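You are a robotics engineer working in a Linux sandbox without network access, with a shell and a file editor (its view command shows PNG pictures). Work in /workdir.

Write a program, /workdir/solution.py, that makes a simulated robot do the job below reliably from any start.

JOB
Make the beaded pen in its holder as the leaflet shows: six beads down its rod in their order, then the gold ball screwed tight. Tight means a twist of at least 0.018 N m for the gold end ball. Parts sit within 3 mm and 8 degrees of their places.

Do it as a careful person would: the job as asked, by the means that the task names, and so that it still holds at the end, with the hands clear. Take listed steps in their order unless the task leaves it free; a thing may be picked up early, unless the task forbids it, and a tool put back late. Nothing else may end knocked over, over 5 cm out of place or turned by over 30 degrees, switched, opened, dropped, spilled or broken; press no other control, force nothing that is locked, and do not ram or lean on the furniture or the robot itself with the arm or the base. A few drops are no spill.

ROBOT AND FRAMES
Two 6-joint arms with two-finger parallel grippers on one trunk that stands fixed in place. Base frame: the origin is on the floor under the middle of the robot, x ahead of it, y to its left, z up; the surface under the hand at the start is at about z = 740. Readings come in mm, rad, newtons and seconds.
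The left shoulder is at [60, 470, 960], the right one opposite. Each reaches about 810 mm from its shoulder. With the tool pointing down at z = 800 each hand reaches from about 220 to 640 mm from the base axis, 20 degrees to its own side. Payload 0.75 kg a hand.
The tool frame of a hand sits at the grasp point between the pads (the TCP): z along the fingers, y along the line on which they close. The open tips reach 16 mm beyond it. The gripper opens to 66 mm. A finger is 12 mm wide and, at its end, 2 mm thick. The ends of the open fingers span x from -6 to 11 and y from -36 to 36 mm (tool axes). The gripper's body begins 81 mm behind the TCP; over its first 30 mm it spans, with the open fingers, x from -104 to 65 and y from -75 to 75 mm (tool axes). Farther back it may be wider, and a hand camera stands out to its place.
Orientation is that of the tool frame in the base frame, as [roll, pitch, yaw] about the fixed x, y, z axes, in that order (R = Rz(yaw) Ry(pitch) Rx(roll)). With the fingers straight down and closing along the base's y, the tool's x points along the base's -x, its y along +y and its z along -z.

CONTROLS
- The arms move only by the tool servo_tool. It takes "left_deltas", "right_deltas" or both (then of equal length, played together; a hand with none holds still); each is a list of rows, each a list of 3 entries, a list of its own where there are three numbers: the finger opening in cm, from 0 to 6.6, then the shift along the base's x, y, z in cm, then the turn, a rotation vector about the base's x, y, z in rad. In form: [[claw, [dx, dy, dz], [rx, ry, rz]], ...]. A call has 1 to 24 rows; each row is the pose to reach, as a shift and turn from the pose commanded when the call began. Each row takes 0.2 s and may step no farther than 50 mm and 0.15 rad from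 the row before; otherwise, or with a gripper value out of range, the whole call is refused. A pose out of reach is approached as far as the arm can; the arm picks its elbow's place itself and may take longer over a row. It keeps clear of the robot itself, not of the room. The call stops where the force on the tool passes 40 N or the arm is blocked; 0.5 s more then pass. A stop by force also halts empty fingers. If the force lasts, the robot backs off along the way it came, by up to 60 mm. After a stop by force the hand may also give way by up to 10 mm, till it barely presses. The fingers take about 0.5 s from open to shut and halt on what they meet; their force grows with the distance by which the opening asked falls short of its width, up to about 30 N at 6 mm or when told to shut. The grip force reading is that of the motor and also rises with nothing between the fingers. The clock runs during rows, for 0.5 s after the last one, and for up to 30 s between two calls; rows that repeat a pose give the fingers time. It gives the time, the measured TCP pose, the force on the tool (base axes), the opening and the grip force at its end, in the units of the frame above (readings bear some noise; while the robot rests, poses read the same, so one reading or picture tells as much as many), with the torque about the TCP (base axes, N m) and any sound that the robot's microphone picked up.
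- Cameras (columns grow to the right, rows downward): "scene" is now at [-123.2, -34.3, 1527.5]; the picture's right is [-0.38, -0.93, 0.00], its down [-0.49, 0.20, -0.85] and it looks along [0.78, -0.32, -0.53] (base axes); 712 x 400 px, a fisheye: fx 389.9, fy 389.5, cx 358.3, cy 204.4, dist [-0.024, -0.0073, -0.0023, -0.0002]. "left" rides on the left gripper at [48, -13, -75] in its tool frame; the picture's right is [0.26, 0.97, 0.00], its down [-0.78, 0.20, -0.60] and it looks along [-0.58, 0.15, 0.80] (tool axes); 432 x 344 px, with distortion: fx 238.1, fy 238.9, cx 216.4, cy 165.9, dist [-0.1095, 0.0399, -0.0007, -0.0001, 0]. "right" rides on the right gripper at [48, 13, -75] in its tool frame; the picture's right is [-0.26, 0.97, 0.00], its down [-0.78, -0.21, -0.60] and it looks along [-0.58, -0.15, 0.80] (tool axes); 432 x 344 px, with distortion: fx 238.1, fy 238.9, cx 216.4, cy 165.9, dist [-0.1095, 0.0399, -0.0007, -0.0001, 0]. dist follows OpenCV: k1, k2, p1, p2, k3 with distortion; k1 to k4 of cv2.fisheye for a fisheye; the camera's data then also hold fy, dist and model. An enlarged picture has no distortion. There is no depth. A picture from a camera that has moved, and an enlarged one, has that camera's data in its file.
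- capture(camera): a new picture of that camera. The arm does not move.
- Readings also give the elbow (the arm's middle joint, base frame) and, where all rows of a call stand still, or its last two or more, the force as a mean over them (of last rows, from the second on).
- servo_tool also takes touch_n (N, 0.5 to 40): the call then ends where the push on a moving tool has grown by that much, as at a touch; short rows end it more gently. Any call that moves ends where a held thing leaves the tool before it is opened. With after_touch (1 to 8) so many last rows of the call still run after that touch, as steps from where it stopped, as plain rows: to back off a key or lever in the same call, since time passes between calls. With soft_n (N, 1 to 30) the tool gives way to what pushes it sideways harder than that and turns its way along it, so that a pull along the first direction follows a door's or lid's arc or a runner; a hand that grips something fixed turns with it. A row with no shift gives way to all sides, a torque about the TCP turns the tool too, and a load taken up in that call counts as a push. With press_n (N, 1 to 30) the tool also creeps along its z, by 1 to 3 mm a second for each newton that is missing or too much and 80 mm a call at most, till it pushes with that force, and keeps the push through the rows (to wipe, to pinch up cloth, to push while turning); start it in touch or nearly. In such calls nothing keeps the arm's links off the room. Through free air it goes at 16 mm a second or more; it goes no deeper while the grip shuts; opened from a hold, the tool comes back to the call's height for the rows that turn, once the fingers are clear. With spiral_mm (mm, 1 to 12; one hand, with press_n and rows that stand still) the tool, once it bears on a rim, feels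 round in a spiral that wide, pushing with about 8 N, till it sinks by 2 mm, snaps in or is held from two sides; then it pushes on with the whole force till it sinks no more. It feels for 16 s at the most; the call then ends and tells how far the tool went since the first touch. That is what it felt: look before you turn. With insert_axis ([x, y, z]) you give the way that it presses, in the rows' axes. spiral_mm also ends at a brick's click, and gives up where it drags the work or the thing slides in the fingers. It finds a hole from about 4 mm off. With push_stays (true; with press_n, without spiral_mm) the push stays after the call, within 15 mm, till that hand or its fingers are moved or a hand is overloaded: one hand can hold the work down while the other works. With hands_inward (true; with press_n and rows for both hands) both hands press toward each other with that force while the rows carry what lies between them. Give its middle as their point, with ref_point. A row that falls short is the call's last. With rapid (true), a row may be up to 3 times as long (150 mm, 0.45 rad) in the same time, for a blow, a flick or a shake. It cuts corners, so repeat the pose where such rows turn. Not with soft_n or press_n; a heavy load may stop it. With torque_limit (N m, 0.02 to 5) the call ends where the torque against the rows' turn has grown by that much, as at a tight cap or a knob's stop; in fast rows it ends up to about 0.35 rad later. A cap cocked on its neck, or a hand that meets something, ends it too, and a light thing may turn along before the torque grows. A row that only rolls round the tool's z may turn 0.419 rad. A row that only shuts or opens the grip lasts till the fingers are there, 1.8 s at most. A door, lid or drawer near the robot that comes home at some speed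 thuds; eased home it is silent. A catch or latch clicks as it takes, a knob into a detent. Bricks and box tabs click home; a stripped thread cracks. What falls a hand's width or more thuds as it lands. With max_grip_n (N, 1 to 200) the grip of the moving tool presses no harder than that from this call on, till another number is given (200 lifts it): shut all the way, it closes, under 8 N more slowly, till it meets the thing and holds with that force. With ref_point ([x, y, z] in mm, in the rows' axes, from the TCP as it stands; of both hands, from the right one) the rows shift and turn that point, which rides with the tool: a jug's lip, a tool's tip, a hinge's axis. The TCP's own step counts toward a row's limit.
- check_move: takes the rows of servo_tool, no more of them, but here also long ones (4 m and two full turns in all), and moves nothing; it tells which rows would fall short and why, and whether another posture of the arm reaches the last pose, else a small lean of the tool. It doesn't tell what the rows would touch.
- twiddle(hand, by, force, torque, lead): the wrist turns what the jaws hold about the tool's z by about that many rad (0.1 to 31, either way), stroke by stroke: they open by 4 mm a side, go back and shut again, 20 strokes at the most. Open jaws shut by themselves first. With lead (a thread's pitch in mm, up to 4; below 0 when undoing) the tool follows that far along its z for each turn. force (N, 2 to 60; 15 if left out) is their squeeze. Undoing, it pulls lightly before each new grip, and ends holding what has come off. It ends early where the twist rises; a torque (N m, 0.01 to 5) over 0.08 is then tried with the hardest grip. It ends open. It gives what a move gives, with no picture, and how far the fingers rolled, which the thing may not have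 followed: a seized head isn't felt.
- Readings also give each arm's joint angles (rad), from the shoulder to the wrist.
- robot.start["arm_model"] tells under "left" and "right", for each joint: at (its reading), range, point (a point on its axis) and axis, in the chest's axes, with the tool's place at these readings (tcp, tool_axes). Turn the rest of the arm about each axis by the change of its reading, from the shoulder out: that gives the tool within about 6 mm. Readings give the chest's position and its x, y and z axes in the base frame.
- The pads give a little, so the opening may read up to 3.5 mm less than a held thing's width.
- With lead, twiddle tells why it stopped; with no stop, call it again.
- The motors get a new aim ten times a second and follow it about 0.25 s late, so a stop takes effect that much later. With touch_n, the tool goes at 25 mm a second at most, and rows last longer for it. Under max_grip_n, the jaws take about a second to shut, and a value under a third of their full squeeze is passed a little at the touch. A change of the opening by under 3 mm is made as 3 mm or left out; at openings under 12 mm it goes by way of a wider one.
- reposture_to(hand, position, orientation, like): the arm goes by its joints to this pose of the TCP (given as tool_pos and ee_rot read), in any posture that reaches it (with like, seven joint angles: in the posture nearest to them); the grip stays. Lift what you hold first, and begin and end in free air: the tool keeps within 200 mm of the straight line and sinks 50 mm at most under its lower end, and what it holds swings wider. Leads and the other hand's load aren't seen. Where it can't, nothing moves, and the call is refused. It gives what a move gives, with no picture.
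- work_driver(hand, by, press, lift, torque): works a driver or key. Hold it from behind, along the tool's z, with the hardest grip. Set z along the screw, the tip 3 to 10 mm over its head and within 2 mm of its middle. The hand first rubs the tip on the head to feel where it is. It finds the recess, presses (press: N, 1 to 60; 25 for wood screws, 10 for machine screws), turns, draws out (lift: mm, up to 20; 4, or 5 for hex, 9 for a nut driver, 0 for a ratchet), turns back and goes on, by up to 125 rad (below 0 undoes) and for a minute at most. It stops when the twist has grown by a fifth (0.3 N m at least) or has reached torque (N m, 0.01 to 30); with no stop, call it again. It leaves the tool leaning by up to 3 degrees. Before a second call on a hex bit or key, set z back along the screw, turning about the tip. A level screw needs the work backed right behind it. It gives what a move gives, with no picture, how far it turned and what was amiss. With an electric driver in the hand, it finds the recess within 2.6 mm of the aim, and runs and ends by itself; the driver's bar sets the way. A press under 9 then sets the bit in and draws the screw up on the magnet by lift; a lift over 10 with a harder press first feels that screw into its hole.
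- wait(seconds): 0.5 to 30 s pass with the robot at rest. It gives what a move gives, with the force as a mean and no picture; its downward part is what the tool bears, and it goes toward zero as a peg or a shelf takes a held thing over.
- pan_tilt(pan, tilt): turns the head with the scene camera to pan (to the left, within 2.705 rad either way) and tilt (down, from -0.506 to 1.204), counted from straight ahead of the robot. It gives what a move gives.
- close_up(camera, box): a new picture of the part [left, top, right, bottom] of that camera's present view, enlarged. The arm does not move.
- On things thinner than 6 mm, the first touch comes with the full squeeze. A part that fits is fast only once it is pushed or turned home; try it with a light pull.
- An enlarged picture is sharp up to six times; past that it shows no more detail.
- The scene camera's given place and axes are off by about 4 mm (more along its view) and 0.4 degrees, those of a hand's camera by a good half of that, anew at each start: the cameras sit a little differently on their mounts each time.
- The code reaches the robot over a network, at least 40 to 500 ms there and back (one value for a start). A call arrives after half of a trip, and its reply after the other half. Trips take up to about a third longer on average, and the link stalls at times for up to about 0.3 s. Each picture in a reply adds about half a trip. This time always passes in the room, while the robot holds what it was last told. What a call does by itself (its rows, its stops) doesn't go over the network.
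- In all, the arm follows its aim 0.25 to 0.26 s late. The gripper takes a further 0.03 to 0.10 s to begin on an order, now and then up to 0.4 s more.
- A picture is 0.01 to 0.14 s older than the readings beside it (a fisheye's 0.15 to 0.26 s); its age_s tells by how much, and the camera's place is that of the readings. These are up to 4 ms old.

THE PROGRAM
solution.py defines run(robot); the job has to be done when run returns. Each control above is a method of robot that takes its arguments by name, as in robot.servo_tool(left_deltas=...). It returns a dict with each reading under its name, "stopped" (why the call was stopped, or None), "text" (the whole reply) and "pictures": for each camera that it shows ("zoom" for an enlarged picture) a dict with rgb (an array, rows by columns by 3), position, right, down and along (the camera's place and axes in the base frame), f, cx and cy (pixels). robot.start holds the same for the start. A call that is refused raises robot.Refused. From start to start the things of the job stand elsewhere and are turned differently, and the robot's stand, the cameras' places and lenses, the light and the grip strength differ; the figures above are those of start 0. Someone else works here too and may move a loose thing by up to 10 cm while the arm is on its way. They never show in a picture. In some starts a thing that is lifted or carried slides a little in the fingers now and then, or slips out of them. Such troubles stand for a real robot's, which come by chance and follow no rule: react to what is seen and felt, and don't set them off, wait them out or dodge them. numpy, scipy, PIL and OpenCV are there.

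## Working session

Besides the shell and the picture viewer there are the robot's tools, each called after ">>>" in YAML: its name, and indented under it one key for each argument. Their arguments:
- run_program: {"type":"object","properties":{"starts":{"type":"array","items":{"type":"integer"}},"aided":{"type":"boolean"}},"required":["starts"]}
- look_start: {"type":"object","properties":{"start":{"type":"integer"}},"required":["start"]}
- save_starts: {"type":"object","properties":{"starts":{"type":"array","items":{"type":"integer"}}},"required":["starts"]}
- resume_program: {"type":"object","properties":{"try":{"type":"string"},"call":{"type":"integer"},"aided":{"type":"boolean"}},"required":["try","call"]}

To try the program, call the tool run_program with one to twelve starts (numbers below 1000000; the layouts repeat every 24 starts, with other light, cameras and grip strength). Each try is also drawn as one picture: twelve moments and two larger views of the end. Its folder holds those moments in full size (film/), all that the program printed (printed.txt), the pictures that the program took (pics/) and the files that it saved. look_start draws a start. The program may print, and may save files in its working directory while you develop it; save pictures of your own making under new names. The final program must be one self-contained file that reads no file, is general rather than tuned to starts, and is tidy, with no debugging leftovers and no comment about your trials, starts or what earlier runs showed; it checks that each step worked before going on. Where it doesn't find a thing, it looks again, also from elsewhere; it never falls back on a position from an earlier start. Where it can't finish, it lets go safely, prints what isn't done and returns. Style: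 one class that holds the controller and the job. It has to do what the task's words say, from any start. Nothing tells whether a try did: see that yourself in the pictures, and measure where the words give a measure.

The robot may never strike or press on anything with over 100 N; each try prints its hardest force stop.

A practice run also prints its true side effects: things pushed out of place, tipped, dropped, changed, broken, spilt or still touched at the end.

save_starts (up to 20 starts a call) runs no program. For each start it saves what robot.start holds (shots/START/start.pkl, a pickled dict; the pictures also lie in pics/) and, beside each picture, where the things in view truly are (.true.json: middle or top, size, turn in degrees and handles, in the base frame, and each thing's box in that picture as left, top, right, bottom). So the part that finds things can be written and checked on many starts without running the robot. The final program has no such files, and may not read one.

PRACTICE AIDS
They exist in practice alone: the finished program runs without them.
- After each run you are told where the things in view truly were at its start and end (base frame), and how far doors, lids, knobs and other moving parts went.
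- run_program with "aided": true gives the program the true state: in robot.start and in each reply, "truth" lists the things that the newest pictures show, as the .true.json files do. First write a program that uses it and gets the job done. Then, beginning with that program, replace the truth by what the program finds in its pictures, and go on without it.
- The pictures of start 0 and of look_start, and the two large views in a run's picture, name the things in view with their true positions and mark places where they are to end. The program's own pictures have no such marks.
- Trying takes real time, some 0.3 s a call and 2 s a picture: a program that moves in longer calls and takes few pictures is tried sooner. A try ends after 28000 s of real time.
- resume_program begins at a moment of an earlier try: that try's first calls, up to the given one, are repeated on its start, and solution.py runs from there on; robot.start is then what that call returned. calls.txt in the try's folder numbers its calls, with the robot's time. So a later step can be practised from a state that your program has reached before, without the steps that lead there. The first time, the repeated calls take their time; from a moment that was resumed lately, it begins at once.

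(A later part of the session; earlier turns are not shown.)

```bash
cd /workdir; cmp solution.py dev/job.py && echo same; wc -l solution.py; diff solution.py dev/job_051.py; python3 -c "import ast;ast.parse(open('solution.py').read());print('ok')"; ls
```

```text
same
1386 solution.py
25a26
> ROLL = np.array([0, 0, 0, 0, 0, 1.0])
ok
dev
pics
runs
shots
solution.py
start0
```

```bash
cd /workdir; sed -n 1,420p solution.py
```

```text
"""Threads six beads on the rod of a pen that stands in its holder, and screws the gold end ball on.

Lengths are in mm and angles in rad. The scene camera gives a rough map of the table. Whatever needs
precision is measured by the working hand's own camera, relative to that hand's fingers.
"""
from itertools import combinations, product
from types import SimpleNamespace as Record

import cv2
import numpy as np
from scipy.ndimage import gaussian_filter1d, maximum_filter1d
from scipy.spatial.transform import Rotation

UP = np.array([0.0, 0.0, 1.0])

# The arms. Joints: waist, shoulder, elbow, forearm roll, wrist pitch, wrist roll.
SIDE = {"left": -1, "right": 1}
SHOULDER = {"left": np.array([60.0, 470.0, 960.0]), "right": np.array([60.0, -470.0, 960.0])}
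UPPER_ARM, FOREARM, HAND, ELBOW_KINK = 305.85, 300.0, 199.7, 0.196
JOINT_LOW = np.array([-2.9, -1.2, 0.53, -2.6, 0.25, -2.95])
JOINT_HIGH = np.array([2.9, 1.19, 2.6, 2.6, 2.1, 2.95])
JOINT_SAG = np.array([0, 0.021, 0.011, 0, 0.002, 0])  # how far gravity draws a joint beyond its aim
SAG_SPREAD = np.array([0.008, 0.016, 0.022, 0.015, 0.015, 0.03])  # beyond this it isn't sag: the hand has met something
JOINT_DRAG = np.array([0.004, 0.013, 0.006, 0.003, 0.003, 0.008])  # how far friction keeps it short of its aim
PARKED = np.array([0.15, -0.05, 1.45, 0.0, 1.3, 0.0])
GRIP_POINT = np.array([3.5, 0.0, 11.0])  # where a part's middle belongs, in the tool frame
SPIN_POINT = np.array([1.0, 0.0, 11.0])  # the same for screwing: near the roll's axis, the tips clear of the beads
CAMERA_POINT = {"left": np.array([48, -12.7, -75]), "right": np.array([48, 12.7, -75])}
LEAST_TILT, MOST_TILT = -0.63, 0.74  # beyond these the hand's body or its camera would meet the table
HOVER = 55
CIRCLE = np.array([(np.cos(a), np.sin(a)) for a in np.arange(90) * np.pi / 45])
CAMERA_AXES = ("right", "down", "along")

# The work.
TABLE, BOARD_TOP, PEDESTAL_TOP, PEG_TOP, HOLDER_TOP, COLLAR_TOP, ROD_TOP = 740, 752, 758, 764, 796, 817, 913
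BOARD_SIZE, PLATE_SIZE = (104, 160), (62, 100)
PEGS = np.array([(28, 27), (28, -27), (-28, 54), (-28, 0), (-28, -54)], float)
ROD_RADIUS, MOUTH_RADIUS = 1.35, 3.1
STUB, SEATED, SCREWED = 14.5, 20.5, 16.5  # above the last bead's middle: the rod's end, the loose and the tight ball
TURNING_GRIP = 10  # N; fingers that slip round the ball with this grip twist it by some 0.05 N m
TILES = np.array([(480, 260, 745), (480, -180, 745)], float)  # middles of the two views that cover the table
WOOD = Record(tint=(0.425, 0.338), shade=(0.7, 1.8))
STEEL = Record(tint=(0.342, 0.333), shade=(0.55, 0.95))
HOLDER = Record(tint=(0.433, 0.317), shade=(0.2, 0.62))


def solid(profile, tint, shade=(0.1, 2.0), sides=32):
    """A turned part, from the (radius, height) corners of its profile, its chromaticity and its range of brightness."""
    angles = np.arange(sides) * 2 * np.pi / sides
    vertices = np.array([(r * np.cos(a), r * np.sin(a), z) for r, z in profile for a in angles])
    size = np.mean([max(r * np.cos(a) + z * np.sin(a) for r, z in profile) for a in np.linspace(0, np.pi / 2, 10)])
    radius, half = np.max(profile, 0)
    return Record(vertices=vertices, radius=radius, half=half, size=size, sides=sides, tint=tint, shade=shade)


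def mirrored(*corners):
    return [(r, side * z) for r, z in corners for side in (-1, 1)]


ROUND = mirrored(*[(np.sqrt(9.5**2 - z**2), z) for z in (0.9, 2.7, 4.4, 5.9, 7.3, 8.5)])
FLAT = mirrored((9.45, 3), (6.85, 5))
FACETED = mirrored((10.5, 4.5), (6.45, 7.5))
RIBBED = mirrored((12.05, 2.4), (11.1, 5.5), (9.05, 8.5), (6.6, 10.5))
LAST_BEAD, BALL = "purple round bead", "gold end ball"
PARTS = {  # in the leaflet's order
    "white round bead": solid(ROUND, (0.335, 0.330), shade=(0.5, 3.0)),
    "teal faceted bead": solid(FACETED, (0.150, 0.421), sides=8),
    "black flat bead": solid(FLAT, (0.339, 0.327), shade=(0.0, 0.5)),
    "pink ribbed bead": solid(RIBBED, (0.439, 0.238)),
    "yellow flat bead": solid(FLAT, (0.486, 0.406)),
    LAST_BEAD: solid(ROUND, (0.324, 0.215)),
    BALL: solid([(4.4, -8), (7.95, -4.55), (7.95, 3.45), (6.05, 6.9), (3.5, 8)], (0.445, 0.361), shade=(0.15, 3.0)),
}
SPARES = {
    "blue faceted bead": solid(FACETED, (0.205, 0.282), sides=8),
    "red round bead": solid(ROUND, (0.572, 0.206)),
    "green ribbed bead": solid(RIBBED, (0.272, 0.469)),
}


# ---------------------------------------------------------------- geometry

def unit(v):
    return np.asarray(v, float) / np.linalg.norm(v, axis=-1, keepdims=True)


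def across(v, axis):
    """The share of v that is square to the axis."""
    return v - axis * (v @ axis)


def angle(a, b):
    return np.arccos(np.clip(a @ b, -1, 1))


def bearing(v):
    return np.arctan2(v[1], v[0])


def turn(axis, by):
    c, s = np.cos(by), np.sin(by)
    return np.array({"x": [[1, 0, 0], [0, c, -s], [0, s, c]], "y": [[c, 0, s], [0, 1, 0], [-s, 0, c]],
                     "z": [[c, -s, 0], [s, c, 0], [0, 0, 1]]}[axis], float)


def rotvec(R):
    return Rotation.from_matrix(R).as_rotvec()


def frame(axis, sideways=(0.3, 0.9, 0.1)):
    """Axes with z along the axis and y as near to sideways as can be."""
    y = unit(across(np.asarray(sideways, float), axis))
    return np.c_[np.cross(y, axis), y, axis]


def swing(a, b):
    """The shortest turn that takes direction a to direction b."""
    return Rotation.from_rotvec(np.cross(a, b) / np.sinc(angle(a, b) / np.pi)).as_matrix()


def leaning(heading, tilt):
    """Tool axes with the fingers leaning toward the heading. A tilt above 0 has the camera on the low side."""
    return turn("z", heading) @ turn("y", -tilt) @ np.diag([-1.0, 1.0, -1.0])


def forward(hand, q):
    """The tool's place and axes, and the elbow's place."""
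    s = SIDE[hand]
    waist = turn("z", s * q[0])
    fore = waist @ turn("y", q[1] + q[2] - np.pi / 2)
    elbow = SHOULDER[hand] + waist @ turn("y", q[1] + ELBOW_KINK) @ UP * UPPER_ARM
    R = fore @ turn("x", s * q[3]) @ turn("y", q[4]) @ turn("x", s * q[5]) @ turn("y", np.pi / 2)
    return elbow + FOREARM * fore[:, 0] + HAND * R[:, 2], R, elbow


def inverse(hand, p, R, slack=0.0):
    """Joint angles for a tool pose, or None where it lies beyond the arm's easy range widened by slack."""
    wrist = p - HAND * R[:, 2] - SHOULDER[hand]
    span = np.linalg.norm(wrist)
    if not 150 < span < UPPER_ARM + FOREARM:
        return None
    bend = np.pi - np.arccos((UPPER_ARM**2 + FOREARM**2 - span**2) / (2 * UPPER_ARM * FOREARM))
    lift = np.arccos(wrist[2] / span) - np.arccos((UPPER_ARM**2 + span**2 - FOREARM**2) / (2 * UPPER_ARM * span))
    M = (turn("z", bearing(wrist)) @ turn("y", lift + bend - np.pi / 2)).T @ R
    twist, flex = np.arctan2(M[1, 2], -M[2, 2]), np.arccos(np.clip(M[0, 2], -1, 1))
    N = (turn("x", twist) @ turn("y", flex)).T @ M
    s = SIDE[hand]
    q = np.array([s * bearing(wrist), lift - ELBOW_KINK, bend + ELBOW_KINK, s * twist, flex,
                  s * np.arctan2(N[1, 0], -N[2, 0])])
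    room = slack * np.array([0.1, 0.03, 0.2, 0.3, 0.12, 0.08])
    return q if np.all(q > JOINT_LOW - room) and np.all(q < JOINT_HIGH + room) else None


def levelled(hand, q, height):
    """Joint angles that have the tool at that height above or below its place at q, drawn in where it must be."""
    p, R, _ = forward(hand, q)
    wrist = p + (height - p[2]) * UP - HAND * R[:, 2] - SHOULDER[hand]
    wrist[:2] *= min(1, np.sqrt(596**2 - wrist[2] ** 2) / np.linalg.norm(wrist[:2]))
    there = inverse(hand, SHOULDER[hand] + wrist + HAND * R[:, 2], R, slack=99)
    return np.clip(np.unwrap([q, there], axis=0)[1], JOINT_LOW, JOINT_HIGH)


def raised(hand, q, height):
    return q if forward(hand, q)[0][2] >= height else levelled(hand, q, height)


def finger_corners(side, opening, length):
    """Corners of the wedge that ends a finger, in the tool frame."""
    corners = []
    for back in (0, length):
        for x, z in ((8.99 + 0.2 * back, 15.7 - back), (-0.85 - 0.349 * back, min(15.25, 15.7 - back))):
            corners += [(x, side * (opening / 2 + y), z) for y in (0.098 * back - 0.12, 0.443 * back + 1.59)]
    return np.array(corners)


def finger_spheres(opening):
    """Spheres (x, y, z, radius) that fill the fingers, in the tool frame."""
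    spheres = []
    for back in (1, 5, 10, 17, 26, 38, 52, 66):
        r = min(1 + 0.23 * back, 13)
        spread = max(6 + 0.28 * back - r, 0)
        spheres += [(3.5 + i * spread, side * (opening / 2 + r), 16 - back, r) for i in (-1, 0, 1) for side in (-1, 1)]
    return np.array(spheres)


def body_spheres(hand):
    """Spheres that fill the gripper's body, its cameras and the wrist, in the tool frame."""
    spheres = [(3 + x, y, -93, 17) for x in (-7, 7) for y in range(-60, 61, 20)]
    spheres += [(48, 13 * SIDE[hand], -75, 15), (30, 10 * SIDE[hand], -85, 9), (-45, 0, -125, 18)]
    spheres += [(x, y, z, 20) for x, z in ((-72, -120), (-96, -108)) for y in (-7, 7)]
    return np.array(spheres + [(0, 0, z, 34) for z in (-122, -148, -174, -200)], float)


def placed(spheres, p, R):
    return np.c_[p + spheres[:, :3] @ R.T, spheres[:, 3]]


def limb_spheres(hand, q):
    """Spheres that fill the forearm and the hand without its fingers, in the base frame."""
    p, R, elbow = forward(hand, q)
    return np.vstack([placed(body_spheres(hand), p, R), np.linspace([*(p - HAND * R[:, 2]), 30], [*elbow, 30], 10)])


def block(middle, top, size=(0, 0), yaw=0.0, radius=0.0):
    """An obstacle: an upright prism over a rectangle that is widened by a radius."""
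    return middle[0], middle[1], size[0] / 2, size[1] / 2, yaw, radius, top


def gap(spheres, blocks):
    """The least distance between any sphere and any obstacle."""
    x, y, half_x, half_y, yaw, radius, top = np.asarray(blocks, float).T
    dx, dy = spheres[:, :1] - x, spheres[:, 1:2] - y
    a = np.abs(dx * np.cos(yaw) + dy * np.sin(yaw)) - half_x
    b = np.abs(dy * np.cos(yaw) - dx * np.sin(yaw)) - half_y
    beside = np.hypot(np.maximum(a, 0), np.maximum(b, 0)) + np.minimum(np.maximum(a, b), 0) - radius
    above = spheres[:, 2:3] - top
    apart = np.hypot(np.maximum(beside, 0), np.maximum(above, 0)) + np.minimum(np.maximum(beside, above), 0)
    return float((apart - spheres[:, 3:]).min())


def pegs(board):
    return board.middle[:2] + PEGS @ turn("z", board.yaw)[:2, :2].T


def resting_place(spot, boards):
    """Where a part that is seen along a line of sight has its middle: on a peg, on a board or on the table."""
    on_peg, on_board, on_table = (at_height(spot.origin, spot.sight, floor + spot.part.half)
                                  for floor in (PEDESTAL_TOP, BOARD_TOP, TABLE))
    for board in boards:
        if np.linalg.norm(pegs(board) - on_peg[:2], axis=1).min() < 9:
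            return on_peg
        if np.all(np.abs((on_board - board.middle) @ turn("z", board.yaw))[:2] < np.array(BOARD_SIZE) / 2 - 2):
            return on_board
    return on_table


def common_shift(items, mapped):
    """The level shift that takes one camera's places for the parts to those of the map."""
    shifts = [across(mapped[name].place - item.place, UP) for name, item in items.items() if name in mapped]
    return np.median([shift for shift in shifts if np.linalg.norm(shift) < 35] or [np.zeros(3)], axis=0)


def stack_height(names):
    return sum(2 * PARTS[name].half for name in names)


def pointing_back(part, axis):
    """A part's axis in the tool frame. Of a bead, whose ends are alike, it is the end that points to the wrist."""
    return axis if part is PARTS[BALL] or axis[2] < 0 else -axis


# ---------------------------------------------------------------- pictures

def camera_axes(pic):
    return np.transpose([pic[key] for key in CAMERA_AXES])


def mounted(pic, mount, p, R):
    """The picture with the pose of a camera that has this mount on a tool at p and R."""
    return dict(pic, position=p + R @ mount[0], **dict(zip(CAMERA_AXES, (R @ mount[1]).T)))


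def project(pic, points):
    d = np.asarray(points, float) - pic["position"]
    x = np.stack([d @ pic["right"], d @ pic["down"]], -1) / np.maximum(d @ pic["along"], 1.0)[..., None]
    r = np.linalg.norm(x, axis=-1, keepdims=True) + 1e-12
    if pic.get("model") == "fisheye":
        t = np.arctan(r)
        x = x * t / r * (1 + sum(k * t ** (2 * i + 2) for i, k in enumerate(pic["dist"])))
    elif "dist" in pic:
        x = x * (1 + pic["dist"][0] * r**2 + pic["dist"][1] * r**4)
    return x * [pic["f"], pic.get("fy", pic["f"])] + [pic["cx"], pic["cy"]]


def ray(pic, u):
    u = np.asarray(u, float)
    x, y = u[..., :1] - pic["cx"], u[..., 1:] - pic["cy"]
    return unit(pic["f"] * pic["along"] + x * pic["right"] + y * pic["down"])


def at_height(origin, direction, z):
    return origin + direction * (z - origin[2]) / direction[..., 2:]


def sample(image, u, border=cv2.BORDER_REPLICATE):
    u = np.asarray(u, np.float32)
    values = cv2.remap(image, u.reshape(-1, u.shape[-2], 2), None, cv2.INTER_LINEAR, borderMode=border)
    return values.reshape(u.shape[:-1] + image.shape[2:])


def develop(pic, whites, covers=()):
    """Adds "tone", the colours relative to the grey table, and "clear", which is 0 on the covering bodies.

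    whites collects the table's colour over that camera's pictures. Pale wood may pass for it, so a cool one is used.
    """
    rgb = cv2.GaussianBlur(pic["rgb"].astype(np.float32), (0, 0), 0.7) + 2
    clear = np.ones(rgb.shape[:2], np.float32)
    for corners in covers:
        cv2.fillConvexPoly(clear, cv2.convexHull(np.round(project(pic, corners)).astype(np.int32)), 0)
    some = rgb[::4, ::4][clear[::4, ::4] > 0]
    grey = some[(np.ptp(some, axis=1) < 0.13 * some.sum(1)) & (some.sum(1) > 210)]
    if len(grey) > 100 or not whites:
        whites.append(np.median(grey if len(grey) > 100 else some, 0))
    tints = sorted((colour / colour.sum() for colour in whites), key=lambda tint: tint[0] - tint[2])
    white = tints[len(tints) // 4] * whites[-1].sum()
    return dict(pic, tone=rgb / white, clear=cv2.erode(clear, np.ones((7, 7))))


def facing(pic, centre, scale, span, up=None):
    """The picture as a camera aimed straight at the centre would show it, with scale pixels to the mm."""
    along = unit(centre - pic["position"])
    down = unit(across(pic["down"] if up is None else -up, along))
    half = int(scale * span)
    view = dict(position=pic["position"], right=np.cross(down, along), down=down, along=along, cx=half, cy=half,
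                f=scale * np.linalg.norm(centre - pic["position"]))
    u = project(pic, pic["position"] + 100 * ray(view, pixels(view)))
    smooth = cv2.GaussianBlur(pic["tone"], (0, 0), max(0.5 * pic["f"] / view["f"], 0.3))
    return dict(view, tone=sample(smooth, u), clear=sample(pic["clear"], u, cv2.BORDER_CONSTANT))


def likeness(tone, colour):
    """From 0 to 1, how well each pixel has the colour; paler or deeper tints of it count too."""
    shade = tone.mean(-1)
    off = tone[..., :2] / (3 * shade[..., None]) - colour.tint
    hue = np.array(colour.tint) - 1 / 3
    if np.linalg.norm(hue) > 0.05:
        deeper = off @ unit(hue)
        off = off - (deeper * np.where(deeper > 0, 0.75, 0.45))[..., None] * unit(hue)
    lit = np.clip((shade - colour.shade[0]) / 0.1 + 1, 0, 1) * np.clip((colour.shade[1] - shade) / 0.1, 0, 1)
    return (np.exp(-0.5 * (off**2).sum(-1) / 0.025**2) * lit).astype(np.float32)


def grain(view, faint):
    """Edge directions as the cosine and sine of their doubled angle, faded where an edge is faint."""
    root = np.sqrt(view["tone"])
    root -= 0.9 * cv2.GaussianBlur(root, (0, 0), 3)
    gx, gy = cv2.Sobel(root, cv2.CV_32F, 1, 0) / 8, cv2.Sobel(root, cv2.CV_32F, 0, 1) / 8
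    xx, yy, xy = (gx * gx).sum(2), (gy * gy).sum(2), (gx * gy).sum(2)
    weight = view["clear"] / (xx + yy + faint**2)
    return (xx - yy) * weight, 2 * xy * weight


def stencil(points, values):
    """A filter kernel that holds the values at the points."""
    k = int(np.abs(points).max()) + 4
    kernel = np.zeros((2 * k + 1, 2 * k + 1, values.shape[1]), np.float32)
    x, y = np.round(points + k).astype(int).T
    np.add.at(kernel, (y, x), values)
    return cv2.GaussianBlur(kernel, (0, 0), 0.9)


def match(field, points, normals, weights):
    """For each place in the picture, how well its edges run along an outline laid there."""
    nx, ny = normals.T
    kernel = stencil(points, (weights * np.array([nx * nx - ny * ny, 2 * nx * ny])).T)
    return sum(cv2.filter2D(field[i], -1, kernel[..., i]) for i in (0, 1))


def pixels(view):
    return np.dstack(np.meshgrid(*[np.arange(2 * view["cx"] + 1)] * 2))


def within(view, radius):
    return np.linalg.norm(pixels(view) - view["cx"], axis=2) <= radius


def outline(pic, corners, count):
    """Evenly spaced points on the silhouette of a convex body, and their outward normals in the picture."""
    u = project(pic, corners)
    hull = cv2.convexHull(u.astype(np.float32), returnPoints=False)[:, 0]
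    hull = np.append(hull, hull[0])
    step = np.diff(u[hull], axis=0) + 1e-9
    run = np.concatenate([[0], np.cumsum(np.linalg.norm(step, axis=1))])
    marks = (np.arange(count) + 0.5) / count * run[-1]
    k = np.searchsorted(run, marks) - 1
    t = ((marks - run[k]) / np.diff(run)[k])[:, None]
    return corners[hull[k]] * (1 - t) + corners[hull[k + 1]] * t, unit(step[k])[:, ::-1] * [1, -1]


def edges(pic, u, normals, reach, colour=None):
    """Offsets in pixels and merits of the three best colour steps along each normal, with the colour on its inside."""
    s = np.arange(-reach - 14, reach + 14, 0.5)
    beside = np.linspace(-2.4, 2.4, 5)[:, None, None] * (normals[:, ::-1] * [1, -1])[:, None, None]
    tone = sample(pic["tone"], u[:, None, None] + s[:, None] * normals[:, None, None] + beside).mean(1)
    fine, coarse = (gaussian_filter1d(2 * np.sqrt(tone), width, axis=1, order=1) for width in (1.6, 6))
    step = np.maximum(((fine - 0.8 * coarse) * fine).sum(2), 0) / (np.linalg.norm(fine, axis=2) + 1e-9)
    peak = (step >= np.roll(step, 1, 1)) & (step > np.roll(step, -1, 1)) & (np.abs(s) <= reach)
    merit = peak * step**2 / (step**2 + 0.009**2)
    if colour:
        like = likeness(tone, colour)
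        merit *= 0.82 + 0.18 * (np.roll(like, 16, 1) - np.roll(like, -6, 1))
    i, k = np.arange(len(u))[:, None], np.clip(np.argsort(-merit, 1)[:, :3], 1, len(s) - 2)
    a, b, c = step[i, k - 1], step[i, k], step[i, k + 1]
    return s[k] + 0.25 * (a - c) / np.minimum(a - 2 * b + c, -1e-9) * peak[i, k], merit[i, k]


def visible(pic, u):
    return sample(pic["clear"], u, cv2.BORDER_CONSTANT) > 0.99


def leverage(pic, points, normals, pivot):
    """Pixels by which each outline point moves along its normal, per mm of shift and per rad of turn."""
    d = points - pic["position"]
    depth = (d @ pic["along"])[:, None]
    n = normals[:, :1] * pic["right"] + normals[:, 1:] * pic["down"]
    per_mm = (n - (n * d).sum(1, keepdims=True) / depth * pic["along"]) * pic["f"] / depth
    return np.c_[per_mm, np.cross(points - pivot, per_mm)]


def consensus(J, offsets, merits, width, stiffness, rest, draws=1):
    """The x, drawn toward rest, for which most rows of J x come within width of one of their offsets.

    It is sought from x = 0 and from random draws of the offsets. Also gives the merit that each row attains.
    """
    weights = merits * (np.random.default_rng(0).random((draws, *merits.shape)) < 0.15)
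    weights[0] = merits * np.exp(-0.5 * (offsets / (3 * width)) ** 2)
    for ease in (2.5, 1.6, 1.2, 1, 1):
        A = (J.T * weights.sum(2)[:, None]) @ J + np.diag(stiffness)
        x = np.linalg.solve(A, ((weights * offsets).sum(2) @ J + stiffness * rest)[..., None])[..., 0]
        weights = merits * np.exp(-0.5 * ((offsets - (x @ J.T)[..., None]) / (ease * width)) ** 2)
```

>>> run_program:
  starts: [252,253,254,255,256,257,258,259,260,261,262,263]

```text
start 252: the program ran to its end; ended at 925 s after 690 calls; force stops 0; side effects: none; picture: runs/054_start252/film.png
truly, at the start (base frame, mm): white round bead middle [587.0, -88.0, 748.0], turned -125.0 degrees; teal faceted bead middle [407.0, 269.0, 747.0], turned -144.0 degrees; black flat bead middle [475.0, -222.0, 763.0], turned -112.0 degrees; pink ribbed bead middle [490.0, 28.0, 751.0], turned 138.0 degrees; yellow flat bead middle [434.0, -176.0, 763.0], turned -112.0 degrees; purple round bead middle [297.0, 32.0, 760.0], turned -121.0 degrees; gold end ball middle [407.0, -82.0, 748.0], turned 76.0 degrees; blue faceted bead middle [395.0, 107.0, 765.0], turned -105.0 degrees; bead board middle [361.0, 88.0, 752.0], turned -105.0 degrees; pink pen blank middle [475.0, -40.0, 829.0], turned -90.0 degrees; red round bead middle [392.0, -276.0, 766.0], turned -112.0 degrees; green ribbed bead middle [455.0, -272.0, 769.0], turned -112.0 degrees; bead board middle [439.0, -237.0, 752.0], turned -112.0 degrees
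truly, at the end (base frame, mm): white round bead middle [475.0, -40.0, 825.0], turned -115.0 degrees; teal faceted bead middle [475.0, -40.0, 841.0], turned 1.0 degrees; pink ribbed bead middle [475.0, -40.0, 869.0], turned 155.0 degrees; yellow flat bead middle [475.0, -40.0, 885.0], turned 105.0 degrees; purple round bead middle [475.0, -40.0, 898.0], turned -148.0 degrees; gold end ball middle [475.0, -40.0, 915.0], turned 128.0 degrees; white supply box middle [550.0, 460.0, 767.0], turned -87.0 degrees; green ribbed bead middle [454.0, -272.0, 769.0], turned -112.0 degrees; brown supply box middle [560.0, -540.0, 767.0], turned -94.0 degrees; red round bead middle [392.0, -276.0, 766.0], turned -112.0 degrees; bead board middle [439.0, -236.0, 752.0], turned -112.0 degrees
The pen is finished.

start 253: the program ran to its end; ended at 874 s after 674 calls; force stops 0; side effects: none; picture: runs/054_start253/film.png
truly, at the start (base frame, mm): white round bead middle [457.0, -306.0, 760.0], turned -10.0 degrees; teal faceted bead middle [429.0, -65.0, 747.0], turned -138.0 degrees; black flat bead middle [504.0, -215.0, 763.0], turned -118.0 degrees; pink ribbed bead middle [418.0, 294.0, 751.0], turned 171.0 degrees; yellow flat bead middle [467.0, -165.0, 763.0], turned -118.0 degrees; purple round bead middle [596.0, 76.0, 748.0], turned -74.0 degrees; gold end ball middle [358.0, 135.0, 748.0], turned 71.0 degrees; pink pen blank middle [475.0, -40.0, 829.0], turned -90.0 degrees; red round bead middle [416.0, -261.0, 766.0], turned -118.0 degrees; bead board middle [475.0, 145.0, 752.0], turned -90.0 degrees; green ribbed bead middle [479.0, -263.0, 769.0], turned -118.0 degrees; blue faceted bead middle [503.0, 172.0, 765.0], turned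 -90.0 degrees; bead board middle [466.0, -226.0, 752.0], turned -118.0 degrees; brown supply box middle [560.0, -540.0, 767.0], turned -94.0 degrees; leaflet middle [725.0, -66.0, 873.0], turned -91.0 degrees
truly, at the end (base frame, mm): teal faceted bead middle [475.0, -40.0, 841.0], turned -86.0 degrees; black flat bead middle [475.0, -40.0, 854.0], turned -119.0 degrees; pink ribbed bead middle [475.0, -40.0, 869.0], turned -15.0 degrees; yellow flat bead middle [475.0, -40.0, 885.0], turned 128.0 degrees; purple round bead middle [475.0, -40.0, 898.0], turned -102.0 degrees; gold end ball middle [475.0, -40.0, 915.0], turned 12.0 degrees; white supply box middle [550.0, 460.0, 767.0], turned -87.0 degrees; green ribbed bead middle [478.0, -262.0, 769.0], turned -118.0 degrees; brown supply box middle [560.0, -540.0, 767.0], turned -94.0 degrees; bead board middle [466.0, -226.0, 752.0], turned -119.0 degrees; blue faceted bead middle [503.0, 172.0, 765.0], turned -90.0 degrees
The pen is finished.

start 254: the program ran to its end; ended at 642 s after 506 calls; force stops 0; side effects: none; picture: runs/054_start254/film.png
truly, at the start (base frame, mm): white round bead middle [410.0, 124.0, 748.0], turned 125.0 degrees; teal faceted bead middle [538.0, 146.0, 752.0], turned -180.0 degrees; black flat bead middle [569.0, -78.0, 763.0], turned -57.0 degrees; pink ribbed bead middle [405.0, 175.0, 751.0], turned 64.0 degrees; yellow flat bead middle [507.0, -86.0, 763.0], turned -57.0 degrees; purple round bead middle [451.0, 49.0, 748.0], turned -35.0 degrees; gold end ball middle [573.0, 146.0, 748.0], turned -121.0 degrees; bead board middle [560.0, -116.0, 752.0], turned -57.0 degrees; red round bead middle [566.0, -177.0, 766.0], turned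 -57.0 degrees; pink pen blank middle [525.0, 110.0, 829.0], turned -90.0 degrees; green ribbed bead middle [598.0, -124.0, 769.0], turned -57.0 degrees
truly, at the end (base frame, mm): white round bead middle [525.0, 110.0, 825.0], turned 29.0 degrees; teal faceted bead middle [854.0, -234.0, 750.0], turned 99.0 degrees; pink ribbed bead middle [405.0, 175.0, 751.0], turned 64.0 degrees; purple round bead middle [451.0, 49.0, 748.0], turned -35.0 degrees; gold end ball middle [573.0, 146.0, 748.0], turned -121.0 degrees; blue faceted bead middle [553.0, 322.0, 765.0], turned -90.0 degrees; brown supply box middle [610.0, -390.0, 767.0], turned -94.0 degrees; bead board middle [525.0, 295.0, 752.0], turned -90.0 degrees; white supply box middle [600.0, 610.0, 767.0], turned -87.0 degrees
Setback: the teal faceted bead is nowhere to be seen
Setback: the teal faceted bead is nowhere to be seen
Setback: the teal faceted bead is nowhere to be seen
Setback: the teal faceted bead is nowhere to be seen
Setback: the teal faceted bead is nowhere to be seen
Setback: the teal faceted bead is nowhere to be seen
Setback: the teal faceted bead is nowhere to be seen
Setback: the teal faceted bead is nowhere to be seen
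Not done (the teal faceted bead is nowhere to be seen). Still to be fitted: teal faceted bead, black flat bead, pink ribbed bead, yellow flat bead, purple round bead, gold end ball

start 255: the program ran to its end; ended at 1037 s after 651 calls; force stops 0; side effects: none; picture: runs/054_start255/film.png
truly, at the start (base frame, mm): white round bead middle [577.0, -146.0, 748.0], turned 84.0 degrees; black flat bead middle [543.0, -145.0, 763.0], turned -97.0 degrees; pink ribbed bead middle [563.0, 228.0, 751.0], turned -125.0 degrees; yellow flat bead middle [491.0, -112.0, 763.0], turned -97.0 degrees; purple round bead middle [581.0, 48.0, 748.0], turned 109.0 degrees; gold end ball middle [406.0, -17.0, 748.0], turned 141.0 degrees; pink pen blank middle [475.0, 60.0, 829.0], turned -90.0 degrees; red round bead middle [478.0, -219.0, 766.0], turned -97.0 degrees; green ribbed bead middle [537.0, -199.0, 769.0], turned -97.0 degrees; bead board middle [512.0, -169.0, 752.0], turned -97.0 degrees; bead board middle [475.0, 245.0, 752.0], turned -90.0 degrees
truly, at the end (base frame, mm): teal faceted bead middle [475.0, 60.0, 841.0], turned 36.0 degrees; black flat bead middle [475.0, 60.0, 854.0], turned -25.0 degrees; pink ribbed bead middle [475.0, 60.0, 869.0], turned -151.0 degrees; yellow flat bead middle [475.0, 60.0, 885.0], turned -15.0 degrees; purple round bead middle [475.0, 60.0, 898.0], turned 154.0 degrees; gold end ball middle [475.0, 60.0, 915.0], turned 106.0 degrees; brown supply box middle [560.0, -440.0, 767.0], turned -94.0 degrees; white supply box middle [550.0, 560.0, 767.0], turned -87.0 degrees; bead board middle [475.0, 245.0, 752.0], turned -90.0 degrees
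Setback: the part is no longer where it was seen
The pen is finished.

start 256: the program ran to its end; ended at 775 s after 601 calls; force stops 0; side effects: none; picture: runs/054_start256/film.png
truly, at the start (base frame, mm): white round bead middle [545.0, 170.0, 748.0], turned 117.0 degrees; teal faceted bead middle [541.0, 237.0, 747.0], turned 178.0 degrees; black flat bead middle [422.0, -17.0, 763.0], turned -118.0 degrees; pink ribbed bead middle [448.0, 485.0, 751.0], turned -117.0 degrees; yellow flat bead middle [386.0, 33.0, 763.0], turned -118.0 degrees; purple round bead middle [605.0, 442.0, 749.0], turned -104.0 degrees; gold end ball middle [442.0, 102.0, 748.0], turned 89.0 degrees; red round bead middle [335.0, -62.0, 766.0], turned -118.0 degrees; green ribbed bead middle [397.0, -65.0, 769.0], turned -118.0 degrees; bead board middle [385.0, -28.0, 752.0], turned -118.0 degrees; pink pen blank middle [475.0, 160.0, 829.0], turned -90.0 degrees; bead board middle [521.0, 345.0, 752.0], turned -110.0 degrees; blue faceted bead middle [556.0, 361.0, 765.0], turned -110.0 degrees; brown supply box middle [560.0, -340.0, 767.0], turned -94.0 degrees
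truly, at the end (base frame, mm): white round bead middle [475.0, 160.0, 825.0], turned 157.0 degrees; teal faceted bead middle [475.0, 160.0, 841.0], turned -157.0 degrees; black flat bead middle [475.0, 160.0, 854.0], turned -112.0 degrees; pink ribbed bead middle [475.0, 160.0, 869.0], turned 23.0 degrees; yellow flat bead middle [475.0, 160.0, 885.0], turned -112.0 degrees; purple round bead middle [475.0, 160.0, 898.0], turned 11.0 degrees; gold end ball middle [475.0, 160.0, 915.0], turned -52.0 degrees; blue faceted bead middle [556.0, 361.0, 765.0], turned -110.0 degrees; brown supply box middle [560.0, -340.0, 767.0], turned -94.0 degrees; bead board middle [521.0, 345.0, 752.0], turned -110.0 degrees; pink pen blank middle [475.0, 160.0, 829.0], turned -93.0 degrees
The pen is finished.

start 257: the program ran to its end; ended at 911 s after 782 calls; force stops 0; side effects: none; picture: runs/054_start257/film.png
truly, at the start (base frame, mm): white round bead middle [590.0, -112.0, 748.0], turned 110.0 degrees; teal faceted bead middle [381.0, -47.0, 747.0], turned -34.0 degrees; black flat bead middle [494.0, -65.0, 763.0], turned -90.0 degrees; pink ribbed bead middle [599.0, 81.0, 751.0], turned 49.0 degrees; yellow flat bead middle [438.0, -39.0, 763.0], turned -90.0 degrees; purple round bead middle [487.0, 217.0, 748.0], turned 156.0 degrees; gold end ball middle [551.0, 126.0, 748.0], turned 9.0 degrees; pink pen blank middle [475.0, 60.0, 829.0], turned -90.0 degrees; red round bead middle [439.0, -147.0, 766.0], turned -90.0 degrees; green ribbed bead middle [495.0, -119.0, 769.0], turned -90.0 degrees; bead board middle [467.0, -92.0, 752.0], turned -90.0 degrees; bead board middle [549.0, 259.0, 752.0], turned -84.0 degrees; blue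 faceted bead middle [574.0, 289.0, 765.0], turned -84.0 degrees
truly, at the end (base frame, mm): teal faceted bead middle [474.0, 61.0, 841.0], turned -35.0 degrees; black flat bead middle [474.0, 61.0, 854.0], turned -24.0 degrees; pink ribbed bead middle [475.0, 61.0, 869.0], turned 57.0 degrees; yellow flat bead middle [475.0, 61.0, 885.0], turned -131.0 degrees; purple round bead middle [475.0, 61.0, 898.0], turned 91.0 degrees; gold end ball middle [474.0, 61.0, 915.0], turned -38.0 degrees; brown supply box middle [560.0, -440.0, 767.0], turned -94.0 degrees; blue faceted bead middle [574.0, 289.0, 765.0], turned -84.0 degrees; white supply box middle [550.0, 560.0, 767.0], turned -87.0 degrees; bead board middle [549.0, 259.0, 752.0], turned -84.0 degrees
Setback: the part has turned in the fingers
Setback: the part has turned in the fingers
Setback: the white round bead isn't where it seemed to be
Setback: the left arm stopped short: stopped in row 4 (left hand): the held thing left the tool; the commanded pose is now the measured one
The pen is finished.

start 258: the program ran to its end; ended at 800 s after 705 calls; force stops 0; side effects: none; picture: runs/054_start258/film.png
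truly, at the start (base frame, mm): white round bead middle [555.0, -116.0, 748.0], turned 170.0 degrees; teal faceted bead middle [601.0, 1.0, 747.0], turned 83.0 degrees; black flat bead middle [478.0, -194.0, 763.0], turned -87.0 degrees; pink ribbed bead middle [381.0, 173.0, 751.0], turned -123.0 degrees; yellow flat bead middle [420.0, -170.0, 763.0], turned -87.0 degrees; purple round bead middle [534.0, 274.0, 760.0], turned 149.0 degrees; gold end ball middle [567.0, 200.0, 748.0], turned 10.0 degrees; pink pen blank middle [475.0, 10.0, 829.0], turned -90.0 degrees; bead board middle [479.0, 206.0, 752.0], turned -98.0 degrees; red round bead middle [426.0, -278.0, 766.0], turned -87.0 degrees; blue faceted bead middle [510.0, 229.0, 765.0], turned -98.0 degrees; bead board middle [451.0, -222.0, 752.0], turned -87.0 degrees; green ribbed bead middle [480.0, -248.0, 769.0], turned -87.0 degrees
truly, at the end (base frame, mm): teal faceted bead middle [474.0, 10.0, 841.0], turned 81.0 degrees; black flat bead middle [474.0, 11.0, 854.0], turned 56.0 degrees; pink ribbed bead middle [474.0, 11.0, 869.0], turned 64.0 degrees; yellow flat bead middle [474.0, 11.0, 885.0], turned 153.0 degrees; purple round bead middle [474.0, 11.0, 898.0], turned -122.0 degrees; gold end ball middle [474.0, 11.0, 915.0], turned -94.0 degrees; brown supply box middle [560.0, -490.0, 767.0], turned -94.0 degrees; white supply box middle [550.0, 510.0, 767.0], turned -87.0 degrees; blue faceted bead middle [510.0, 229.0, 765.0], turned -98.0 degrees; bead board middle [449.0, -221.0, 752.0], turned -87.0 degrees; bead board middle [479.0, 206.0, 752.0], turned -98.0 degrees
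The pen is finished.

start 259: the program ran to its end; ended at 860 s after 695 calls; force stops 0; side effects: none; picture: runs/054_start259/film.png
truly, at the start (base frame, mm): white round bead middle [408.0, -31.0, 748.0], turned -99.0 degrees; teal faceted bead middle [426.0, 26.0, 747.0], turned 132.0 degrees; black flat bead middle [395.0, -184.0, 763.0], turned -67.0 degrees; pink ribbed bead middle [375.0, 176.0, 751.0], turned -136.0 degrees; yellow flat bead middle [333.0, -181.0, 763.0], turned -67.0 degrees; purple round bead middle [602.0, -159.0, 748.0], turned 8.0 degrees; bead board middle [475.0, 145.0, 752.0], turned -90.0 degrees; pink pen blank middle [475.0, -40.0, 829.0], turned -90.0 degrees; green ribbed bead middle [416.0, -234.0, 769.0], turned -67.0 degrees; blue faceted bead middle [503.0, 172.0, 765.0], turned -90.0 degrees; red round bead middle [375.0, -281.0, 766.0], turned -67.0 degrees; bead board middle [380.0, -220.0, 752.0], turned -67.0 degrees
truly, at the end (base frame, mm): white round bead middle [475.0, -40.0, 825.0], turned -113.0 degrees; teal faceted bead middle [475.0, -40.0, 841.0], turned 172.0 degrees; pink ribbed bead middle [475.0, -40.0, 869.0], turned 47.0 degrees; yellow flat bead middle [475.0, -40.0, 885.0], turned 120.0 degrees; purple round bead middle [475.0, -40.0, 898.0], turned 13.0 degrees; gold end ball middle [475.0, -40.0, 915.0], turned -44.0 degrees; white supply box middle [550.0, 460.0, 767.0], turned -87.0 degrees; brown supply box middle [560.0, -540.0, 767.0], turned -94.0 degrees; green ribbed bead middle [415.0, -234.0, 769.0], turned -66.0 degrees; blue faceted bead middle [503.0, 172.0, 765.0], turned -90.0 degrees; bead board middle [379.0, -221.0, 752.0], turned -66.0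 degrees
The pen is finished.

start 260: the program ran to its end; ended at 882 s after 678 calls; force stops 0; side effects: none; picture: runs/054_start260/film.png
truly, at the start (base frame, mm): white round bead middle [358.0, 33.0, 748.0], turned -145.0 degrees; teal faceted bead middle [569.0, 26.0, 747.0], turned 49.0 degrees; black flat bead middle [493.0, -178.0, 763.0], turned -81.0 degrees; pink ribbed bead middle [365.0, -42.0, 751.0], turned 146.0 degrees; yellow flat bead middle [434.0, -160.0, 763.0], turned -81.0 degrees; purple round bead middle [597.0, 134.0, 748.0], turned 23.0 degrees; gold end ball middle [423.0, 157.0, 760.0], turned 16.0 degrees; pink pen blank middle [475.0, -40.0, 829.0], turned -90.0 degrees; red round bead middle [451.0, -267.0, 766.0], turned -81.0 degrees; blue faceted bead middle [473.0, 150.0, 765.0], turned -87.0 degrees; bead board middle [446.0, 122.0, 752.0], turned -87.0 degrees; green ribbed bead middle [502.0, -232.0, 769.0], turned -81.0 degrees; bead board middle [470.0, -209.0, 752.0], turned -81.0 degrees
truly, at the end (base frame, mm): white round bead middle [475.0, -40.0, 825.0], turned -167.0 degrees; teal faceted bead middle [475.0, -40.0, 841.0], turned 27.0 degrees; pink ribbed bead middle [475.0, -40.0, 869.0], turned 132.0 degrees; yellow flat bead middle [475.0, -40.0, 885.0], turned 157.0 degrees; purple round bead middle [475.0, -40.0, 898.0], turned -7.0 degrees; gold end ball middle [475.0, -40.0, 915.0], turned -155.0 degrees; white supply box middle [550.0, 460.0, 767.0], turned -87.0 degrees; brown supply box middle [560.0, -540.0, 767.0], turned -94.0 degrees; bead board middle [467.0, -209.0, 752.0], turned -80.0 degrees
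The pen is finished.

start 261: the program ran to its end; ended at 811 s after 623 calls; force stops 0; side effects: none; picture: runs/054_start261/film.png
truly, at the start (base frame, mm): teal faceted bead middle [486.0, 116.0, 750.0], turned 78.0 degrees; black flat bead middle [538.0, -134.0, 763.0], turned -99.0 degrees; pink ribbed bead middle [607.0, 201.0, 751.0], turned -109.0 degrees; purple round bead middle [369.0, 209.0, 748.0], turned 168.0 degrees; gold end ball middle [362.0, 7.0, 748.0], turned 145.0 degrees; red round bead middle [470.0, -205.0, 766.0], turned -99.0 degrees; green ribbed bead middle [530.0, -187.0, 769.0], turned -99.0 degrees; bead board middle [506.0, -156.0, 752.0], turned -99.0 degrees; pink pen blank middle [475.0, 60.0, 829.0], turned -90.0 degrees; brown supply box middle [560.0, -440.0, 767.0], turned -94.0 degrees; bead board middle [463.0, 251.0, 752.0], turned -82.0 degrees; blue faceted bead middle [487.0, 281.0, 765.0], turned -82.0 degrees
truly, at the end (base frame, mm): teal faceted bead middle [475.0, 60.0, 841.0], turned -70.0 degrees; black flat bead middle [475.0, 60.0, 854.0], turned -25.0 degrees; pink ribbed bead middle [475.0, 60.0, 869.0], turned -130.0 degrees; yellow flat bead middle [475.0, 60.0, 885.0], turned -21.0 degrees; purple round bead middle [475.0, 60.0, 898.0], turned -26.0 degrees; gold end ball middle [475.0, 60.0, 915.0], turned 119.0 degrees; brown supply box middle [560.0, -440.0, 767.0], turned -94.0 degrees; blue faceted bead middle [487.0, 281.0, 765.0], turned -82.0 degrees; white supply box middle [550.0, 560.0, 767.0], turned -87.0 degrees; bead board middle [463.0, 251.0, 752.0], turned -82.0 degrees
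The pen is finished.

start 262: the program ran to its end; ended at 787 s after 701 calls; force stops 0; side effects: none; picture: runs/054_start262/film.png
truly, at the start (base frame, mm): teal faceted bead middle [400.0, 269.0, 747.0], turned 72.0 degrees; black flat bead middle [478.0, -219.0, 763.0], turned -104.0 degrees; pink ribbed bead middle [495.0, 113.0, 770.0], turned 137.0 degrees; yellow flat bead middle [430.0, -179.0, 763.0], turned -104.0 degrees; red round bead middle [404.0, -284.0, 766.0], turned -104.0 degrees; green ribbed bead middle [465.0, -271.0, 769.0], turned -104.0 degrees; bead board middle [512.0, 166.0, 752.0], turned -79.0 degrees; brown supply box middle [560.0, -540.0, 767.0], turned -94.0 degrees; blue faceted bead middle [534.0, 198.0, 765.0], turned -79.0 degrees; bead board middle [444.0, -238.0, 752.0], turned -104.0 degrees
truly, at the end (base frame, mm): teal faceted bead middle [475.0, -40.0, 841.0], turned -162.0 degrees; black flat bead middle [475.0, -40.0, 854.0], turned 127.0 degrees; pink ribbed bead middle [475.0, -40.0, 869.0], turned -29.0 degrees; yellow flat bead middle [475.0, -40.0, 885.0], turned 123.0 degrees; purple round bead middle [475.0, -40.0, 898.0], turned -12.0 degrees; gold end ball middle [475.0, -40.0, 915.0], turned -120.0 degrees; white supply box middle [550.0, 460.0, 767.0], turned -87.0 degrees; brown supply box middle [560.0, -540.0, 767.0], turned -94.0 degrees; bead board middle [440.0, -240.0, 752.0], turned -104.0 degrees; blue faceted bead middle [541.0, 195.0, 765.0], turned -78.0 degrees
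Setback: the part was jammed on a peg
The pen is finished.

start 263: the program ran to its end; ended at 764 s after 699 calls; force stops 0; side effects: none; picture: runs/054_start263/film.png
truly, at the start (base frame, mm): white round bead middle [418.0, 14.0, 748.0], turned 87.0 degrees; teal faceted bead middle [367.0, -221.0, 747.0], turned 151.0 degrees; black flat bead middle [583.0, -177.0, 763.0], turned -70.0 degrees; pink ribbed bead middle [581.0, 47.0, 751.0], turned 78.0 degrees; yellow flat bead middle [521.0, -170.0, 763.0], turned -70.0 degrees; purple round bead middle [565.0, -42.0, 748.0], turned 119.0 degrees; gold end ball middle [413.0, 278.0, 748.0], turned -102.0 degrees; pink pen blank middle [475.0, -40.0, 829.0], turned -90.0 degrees; blue faceted bead middle [475.0, 191.0, 765.0], turned -61.0 degrees; bead board middle [464.0, 154.0, 752.0], turned -61.0 degrees; red round bead middle [558.0, -272.0, 766.0], turned -70.0 degrees; bead board middle [566.0, -212.0, 752.0], turned -70.0 degrees; green ribbed bead middle [602.0, -227.0, 769.0], turned -70.0 degrees
truly, at the end (base frame, mm): white round bead middle [475.0, -40.0, 825.0], turned 116.0 degrees; pink ribbed bead middle [475.0, -40.0, 869.0], turned 58.0 degrees; yellow flat bead middle [475.0, -40.0, 885.0], turned -63.0 degrees; purple round bead middle [475.0, -40.0, 898.0], turned 107.0 degrees; gold end ball middle [475.0, -41.0, 915.0], turned -142.0 degrees; white supply box middle [550.0, 460.0, 767.0], turned -87.0 degrees; brown supply box middle [560.0, -540.0, 767.0], turned -94.0 degrees; green ribbed bead middle [602.0, -227.0, 769.0], turned -70.0 degrees; blue faceted bead middle [475.0, 191.0, 765.0], turned -61.0 degrees; bead board middle [566.0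, -211.0, 752.0], turned -70.0 degrees
The pen is finished.
```

```bash
cd /workdir; cat runs/054_start254/printed.txt; ls runs/054_start254; ls runs/054_start254/pics | wc -l; wc -l runs/054_start254/calls.txt; cut -c1-170 runs/054_start254/calls.txt | sed -n 1,140p
```

```text
Setback: the teal faceted bead is nowhere to be seen
Setback: the teal faceted bead is nowhere to be seen
Setback: the teal faceted bead is nowhere to be seen
Setback: the teal faceted bead is nowhere to be seen
Setback: the teal faceted bead is nowhere to be seen
Setback: the teal faceted bead is nowhere to be seen
Setback: the teal faceted bead is nowhere to be seen
Setback: the teal faceted bead is nowhere to be seen
Not done (the teal faceted bead is nowhere to be seen). Still to be fitted: teal faceted bead, black flat bead, pink ribbed bead, yellow flat bead, purple round bead, gold end ball
calls.txt
film
film.png
pics
printed.txt
solution.py
352
506 runs/054_start254/calls.txt
1 1.8 s reposture_to
2 2.8 s servo_tool
3 3.9 s servo_tool
4 4.0 s close_up
5 5.1 s servo_tool
6 5.2 s close_up
7 7.1 s reposture_to
8 8.1 s servo_tool
9 9.1 s servo_tool
10 9.3 s close_up
11 10.4 s servo_tool
12 10.5 s close_up
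13 12.1 s pan_tilt
14 12.2 s capture
15 12.4 s close_up
16 12.6 s close_up
17 13.5 s close_up
18 13.7 s close_up
19 20.8 s servo_tool
20 21.8 s servo_tool
21 23.0 s servo_tool
22 23.2 s close_up
23 25.3 s servo_tool
24 25.4 s close_up
25 27.3 s servo_tool
26 29.8 s servo_tool
27 30.8 s servo_tool
28 30.9 s close_up
29 31.2 s close_up
30 38.8 s servo_tool
31 40.7 s servo_tool
32 40.8 s close_up
33 42.7 s servo_tool
34 42.8 s close_up
35 44.2 s servo_tool
36 45.3 s servo_tool
37 46.4 s servo_tool
38 46.5 s close_up
39 47.6 s servo_tool
40 48.7 s servo_tool
41 48.8 s close_up
42 50.5 s servo_tool
43 52.2 s servo_tool
44 53.4 s servo_tool
45 53.6 s close_up
46 58.5 s servo_tool
47 59.8 s servo_tool
48 61.0 s servo_tool
49 61.2 s close_up
50 63.1 s servo_tool
51 63.2 s close_up
52 64.8 s servo_tool
53 65.8 s servo_tool
54 66.0 s close_up
55 67.3 s servo_tool
56 68.3 s servo_tool
57 69.3 s servo_tool
58 70.4 s servo_tool
59 71.5 s servo_tool
60 72.5 s servo_tool
61 74.3 s servo_tool
62 76.4 s servo_tool
63 76.5 s close_up
64 78.2 s servo_tool
65 79.6 s servo_tool
66 79.7 s close_up
67 81.7 s servo_tool
68 81.8 s close_up
69 83.4 s servo_tool
70 84.6 s servo_tool
71 85.7 s servo_tool
72 85.8 s close_up
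73 87.3 s servo_tool
74 88.6 s servo_tool
75 90.0 s servo_tool
76 91.6 s servo_tool
77 92.8 s servo_tool
78 92.9 s close_up
79 93.9 s servo_tool
80 94.9 s servo_tool
81 97.6 s servo_tool
82 98.7 s servo_tool
83 98.8 s close_up
84 99.0 s close_up
85 103.1 s close_up
86 103.3 s close_up
87 103.5 s close_up
88 110.8 s servo_tool
89 112.8 s servo_tool
90 113.0 s close_up
91 114.7 s servo_tool
92 114.8 s close_up
93 116.2 s servo_tool
94 117.4 s servo_tool
95 117.6 s close_up
96 119.2 s servo_tool
97 120.6 s servo_tool
98 121.9 s servo_tool
99 122.0 s close_up
100 126.4 s servo_tool
101 127.7 s servo_tool
102 128.9 s servo_tool
103 129.0 s close_up
104 131.1 s servo_tool
105 131.2 s close_up
106 132.7 s servo_tool
107 133.8 s servo_tool
108 135.0 s servo_tool
109 136.2 s servo_tool
110 136.4 s close_up
111 137.8 s servo_tool
112 139.2 s servo_tool
113 140.8 s servo_tool
114 141.0 s close_up
115 142.8 s servo_tool
116 144.0 s servo_tool
117 144.1 s close_up
118 146.0 s servo_tool
119 146.2 s close_up
120 147.7 s servo_tool
121 149.2 s servo_tool
122 150.4 s servo_tool
123 150.6 s close_up
124 151.9 s servo_tool
125 152.9 s servo_tool
126 153.1 s close_up
127 154.4 s servo_tool
128 154.6 s close_up
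129 156.1 s servo_tool
130 157.4 s servo_tool
131 159.0 s servo_tool
132 159.1 s close_up
133 160.9 s servo_tool
134 162.4 s servo_tool
135 162.6 s close_up
136 164.6 s servo_tool
137 164.7 s close_up
138 166.3 s servo_tool
139 167.7 s servo_tool
140 167.8 s close_up
```

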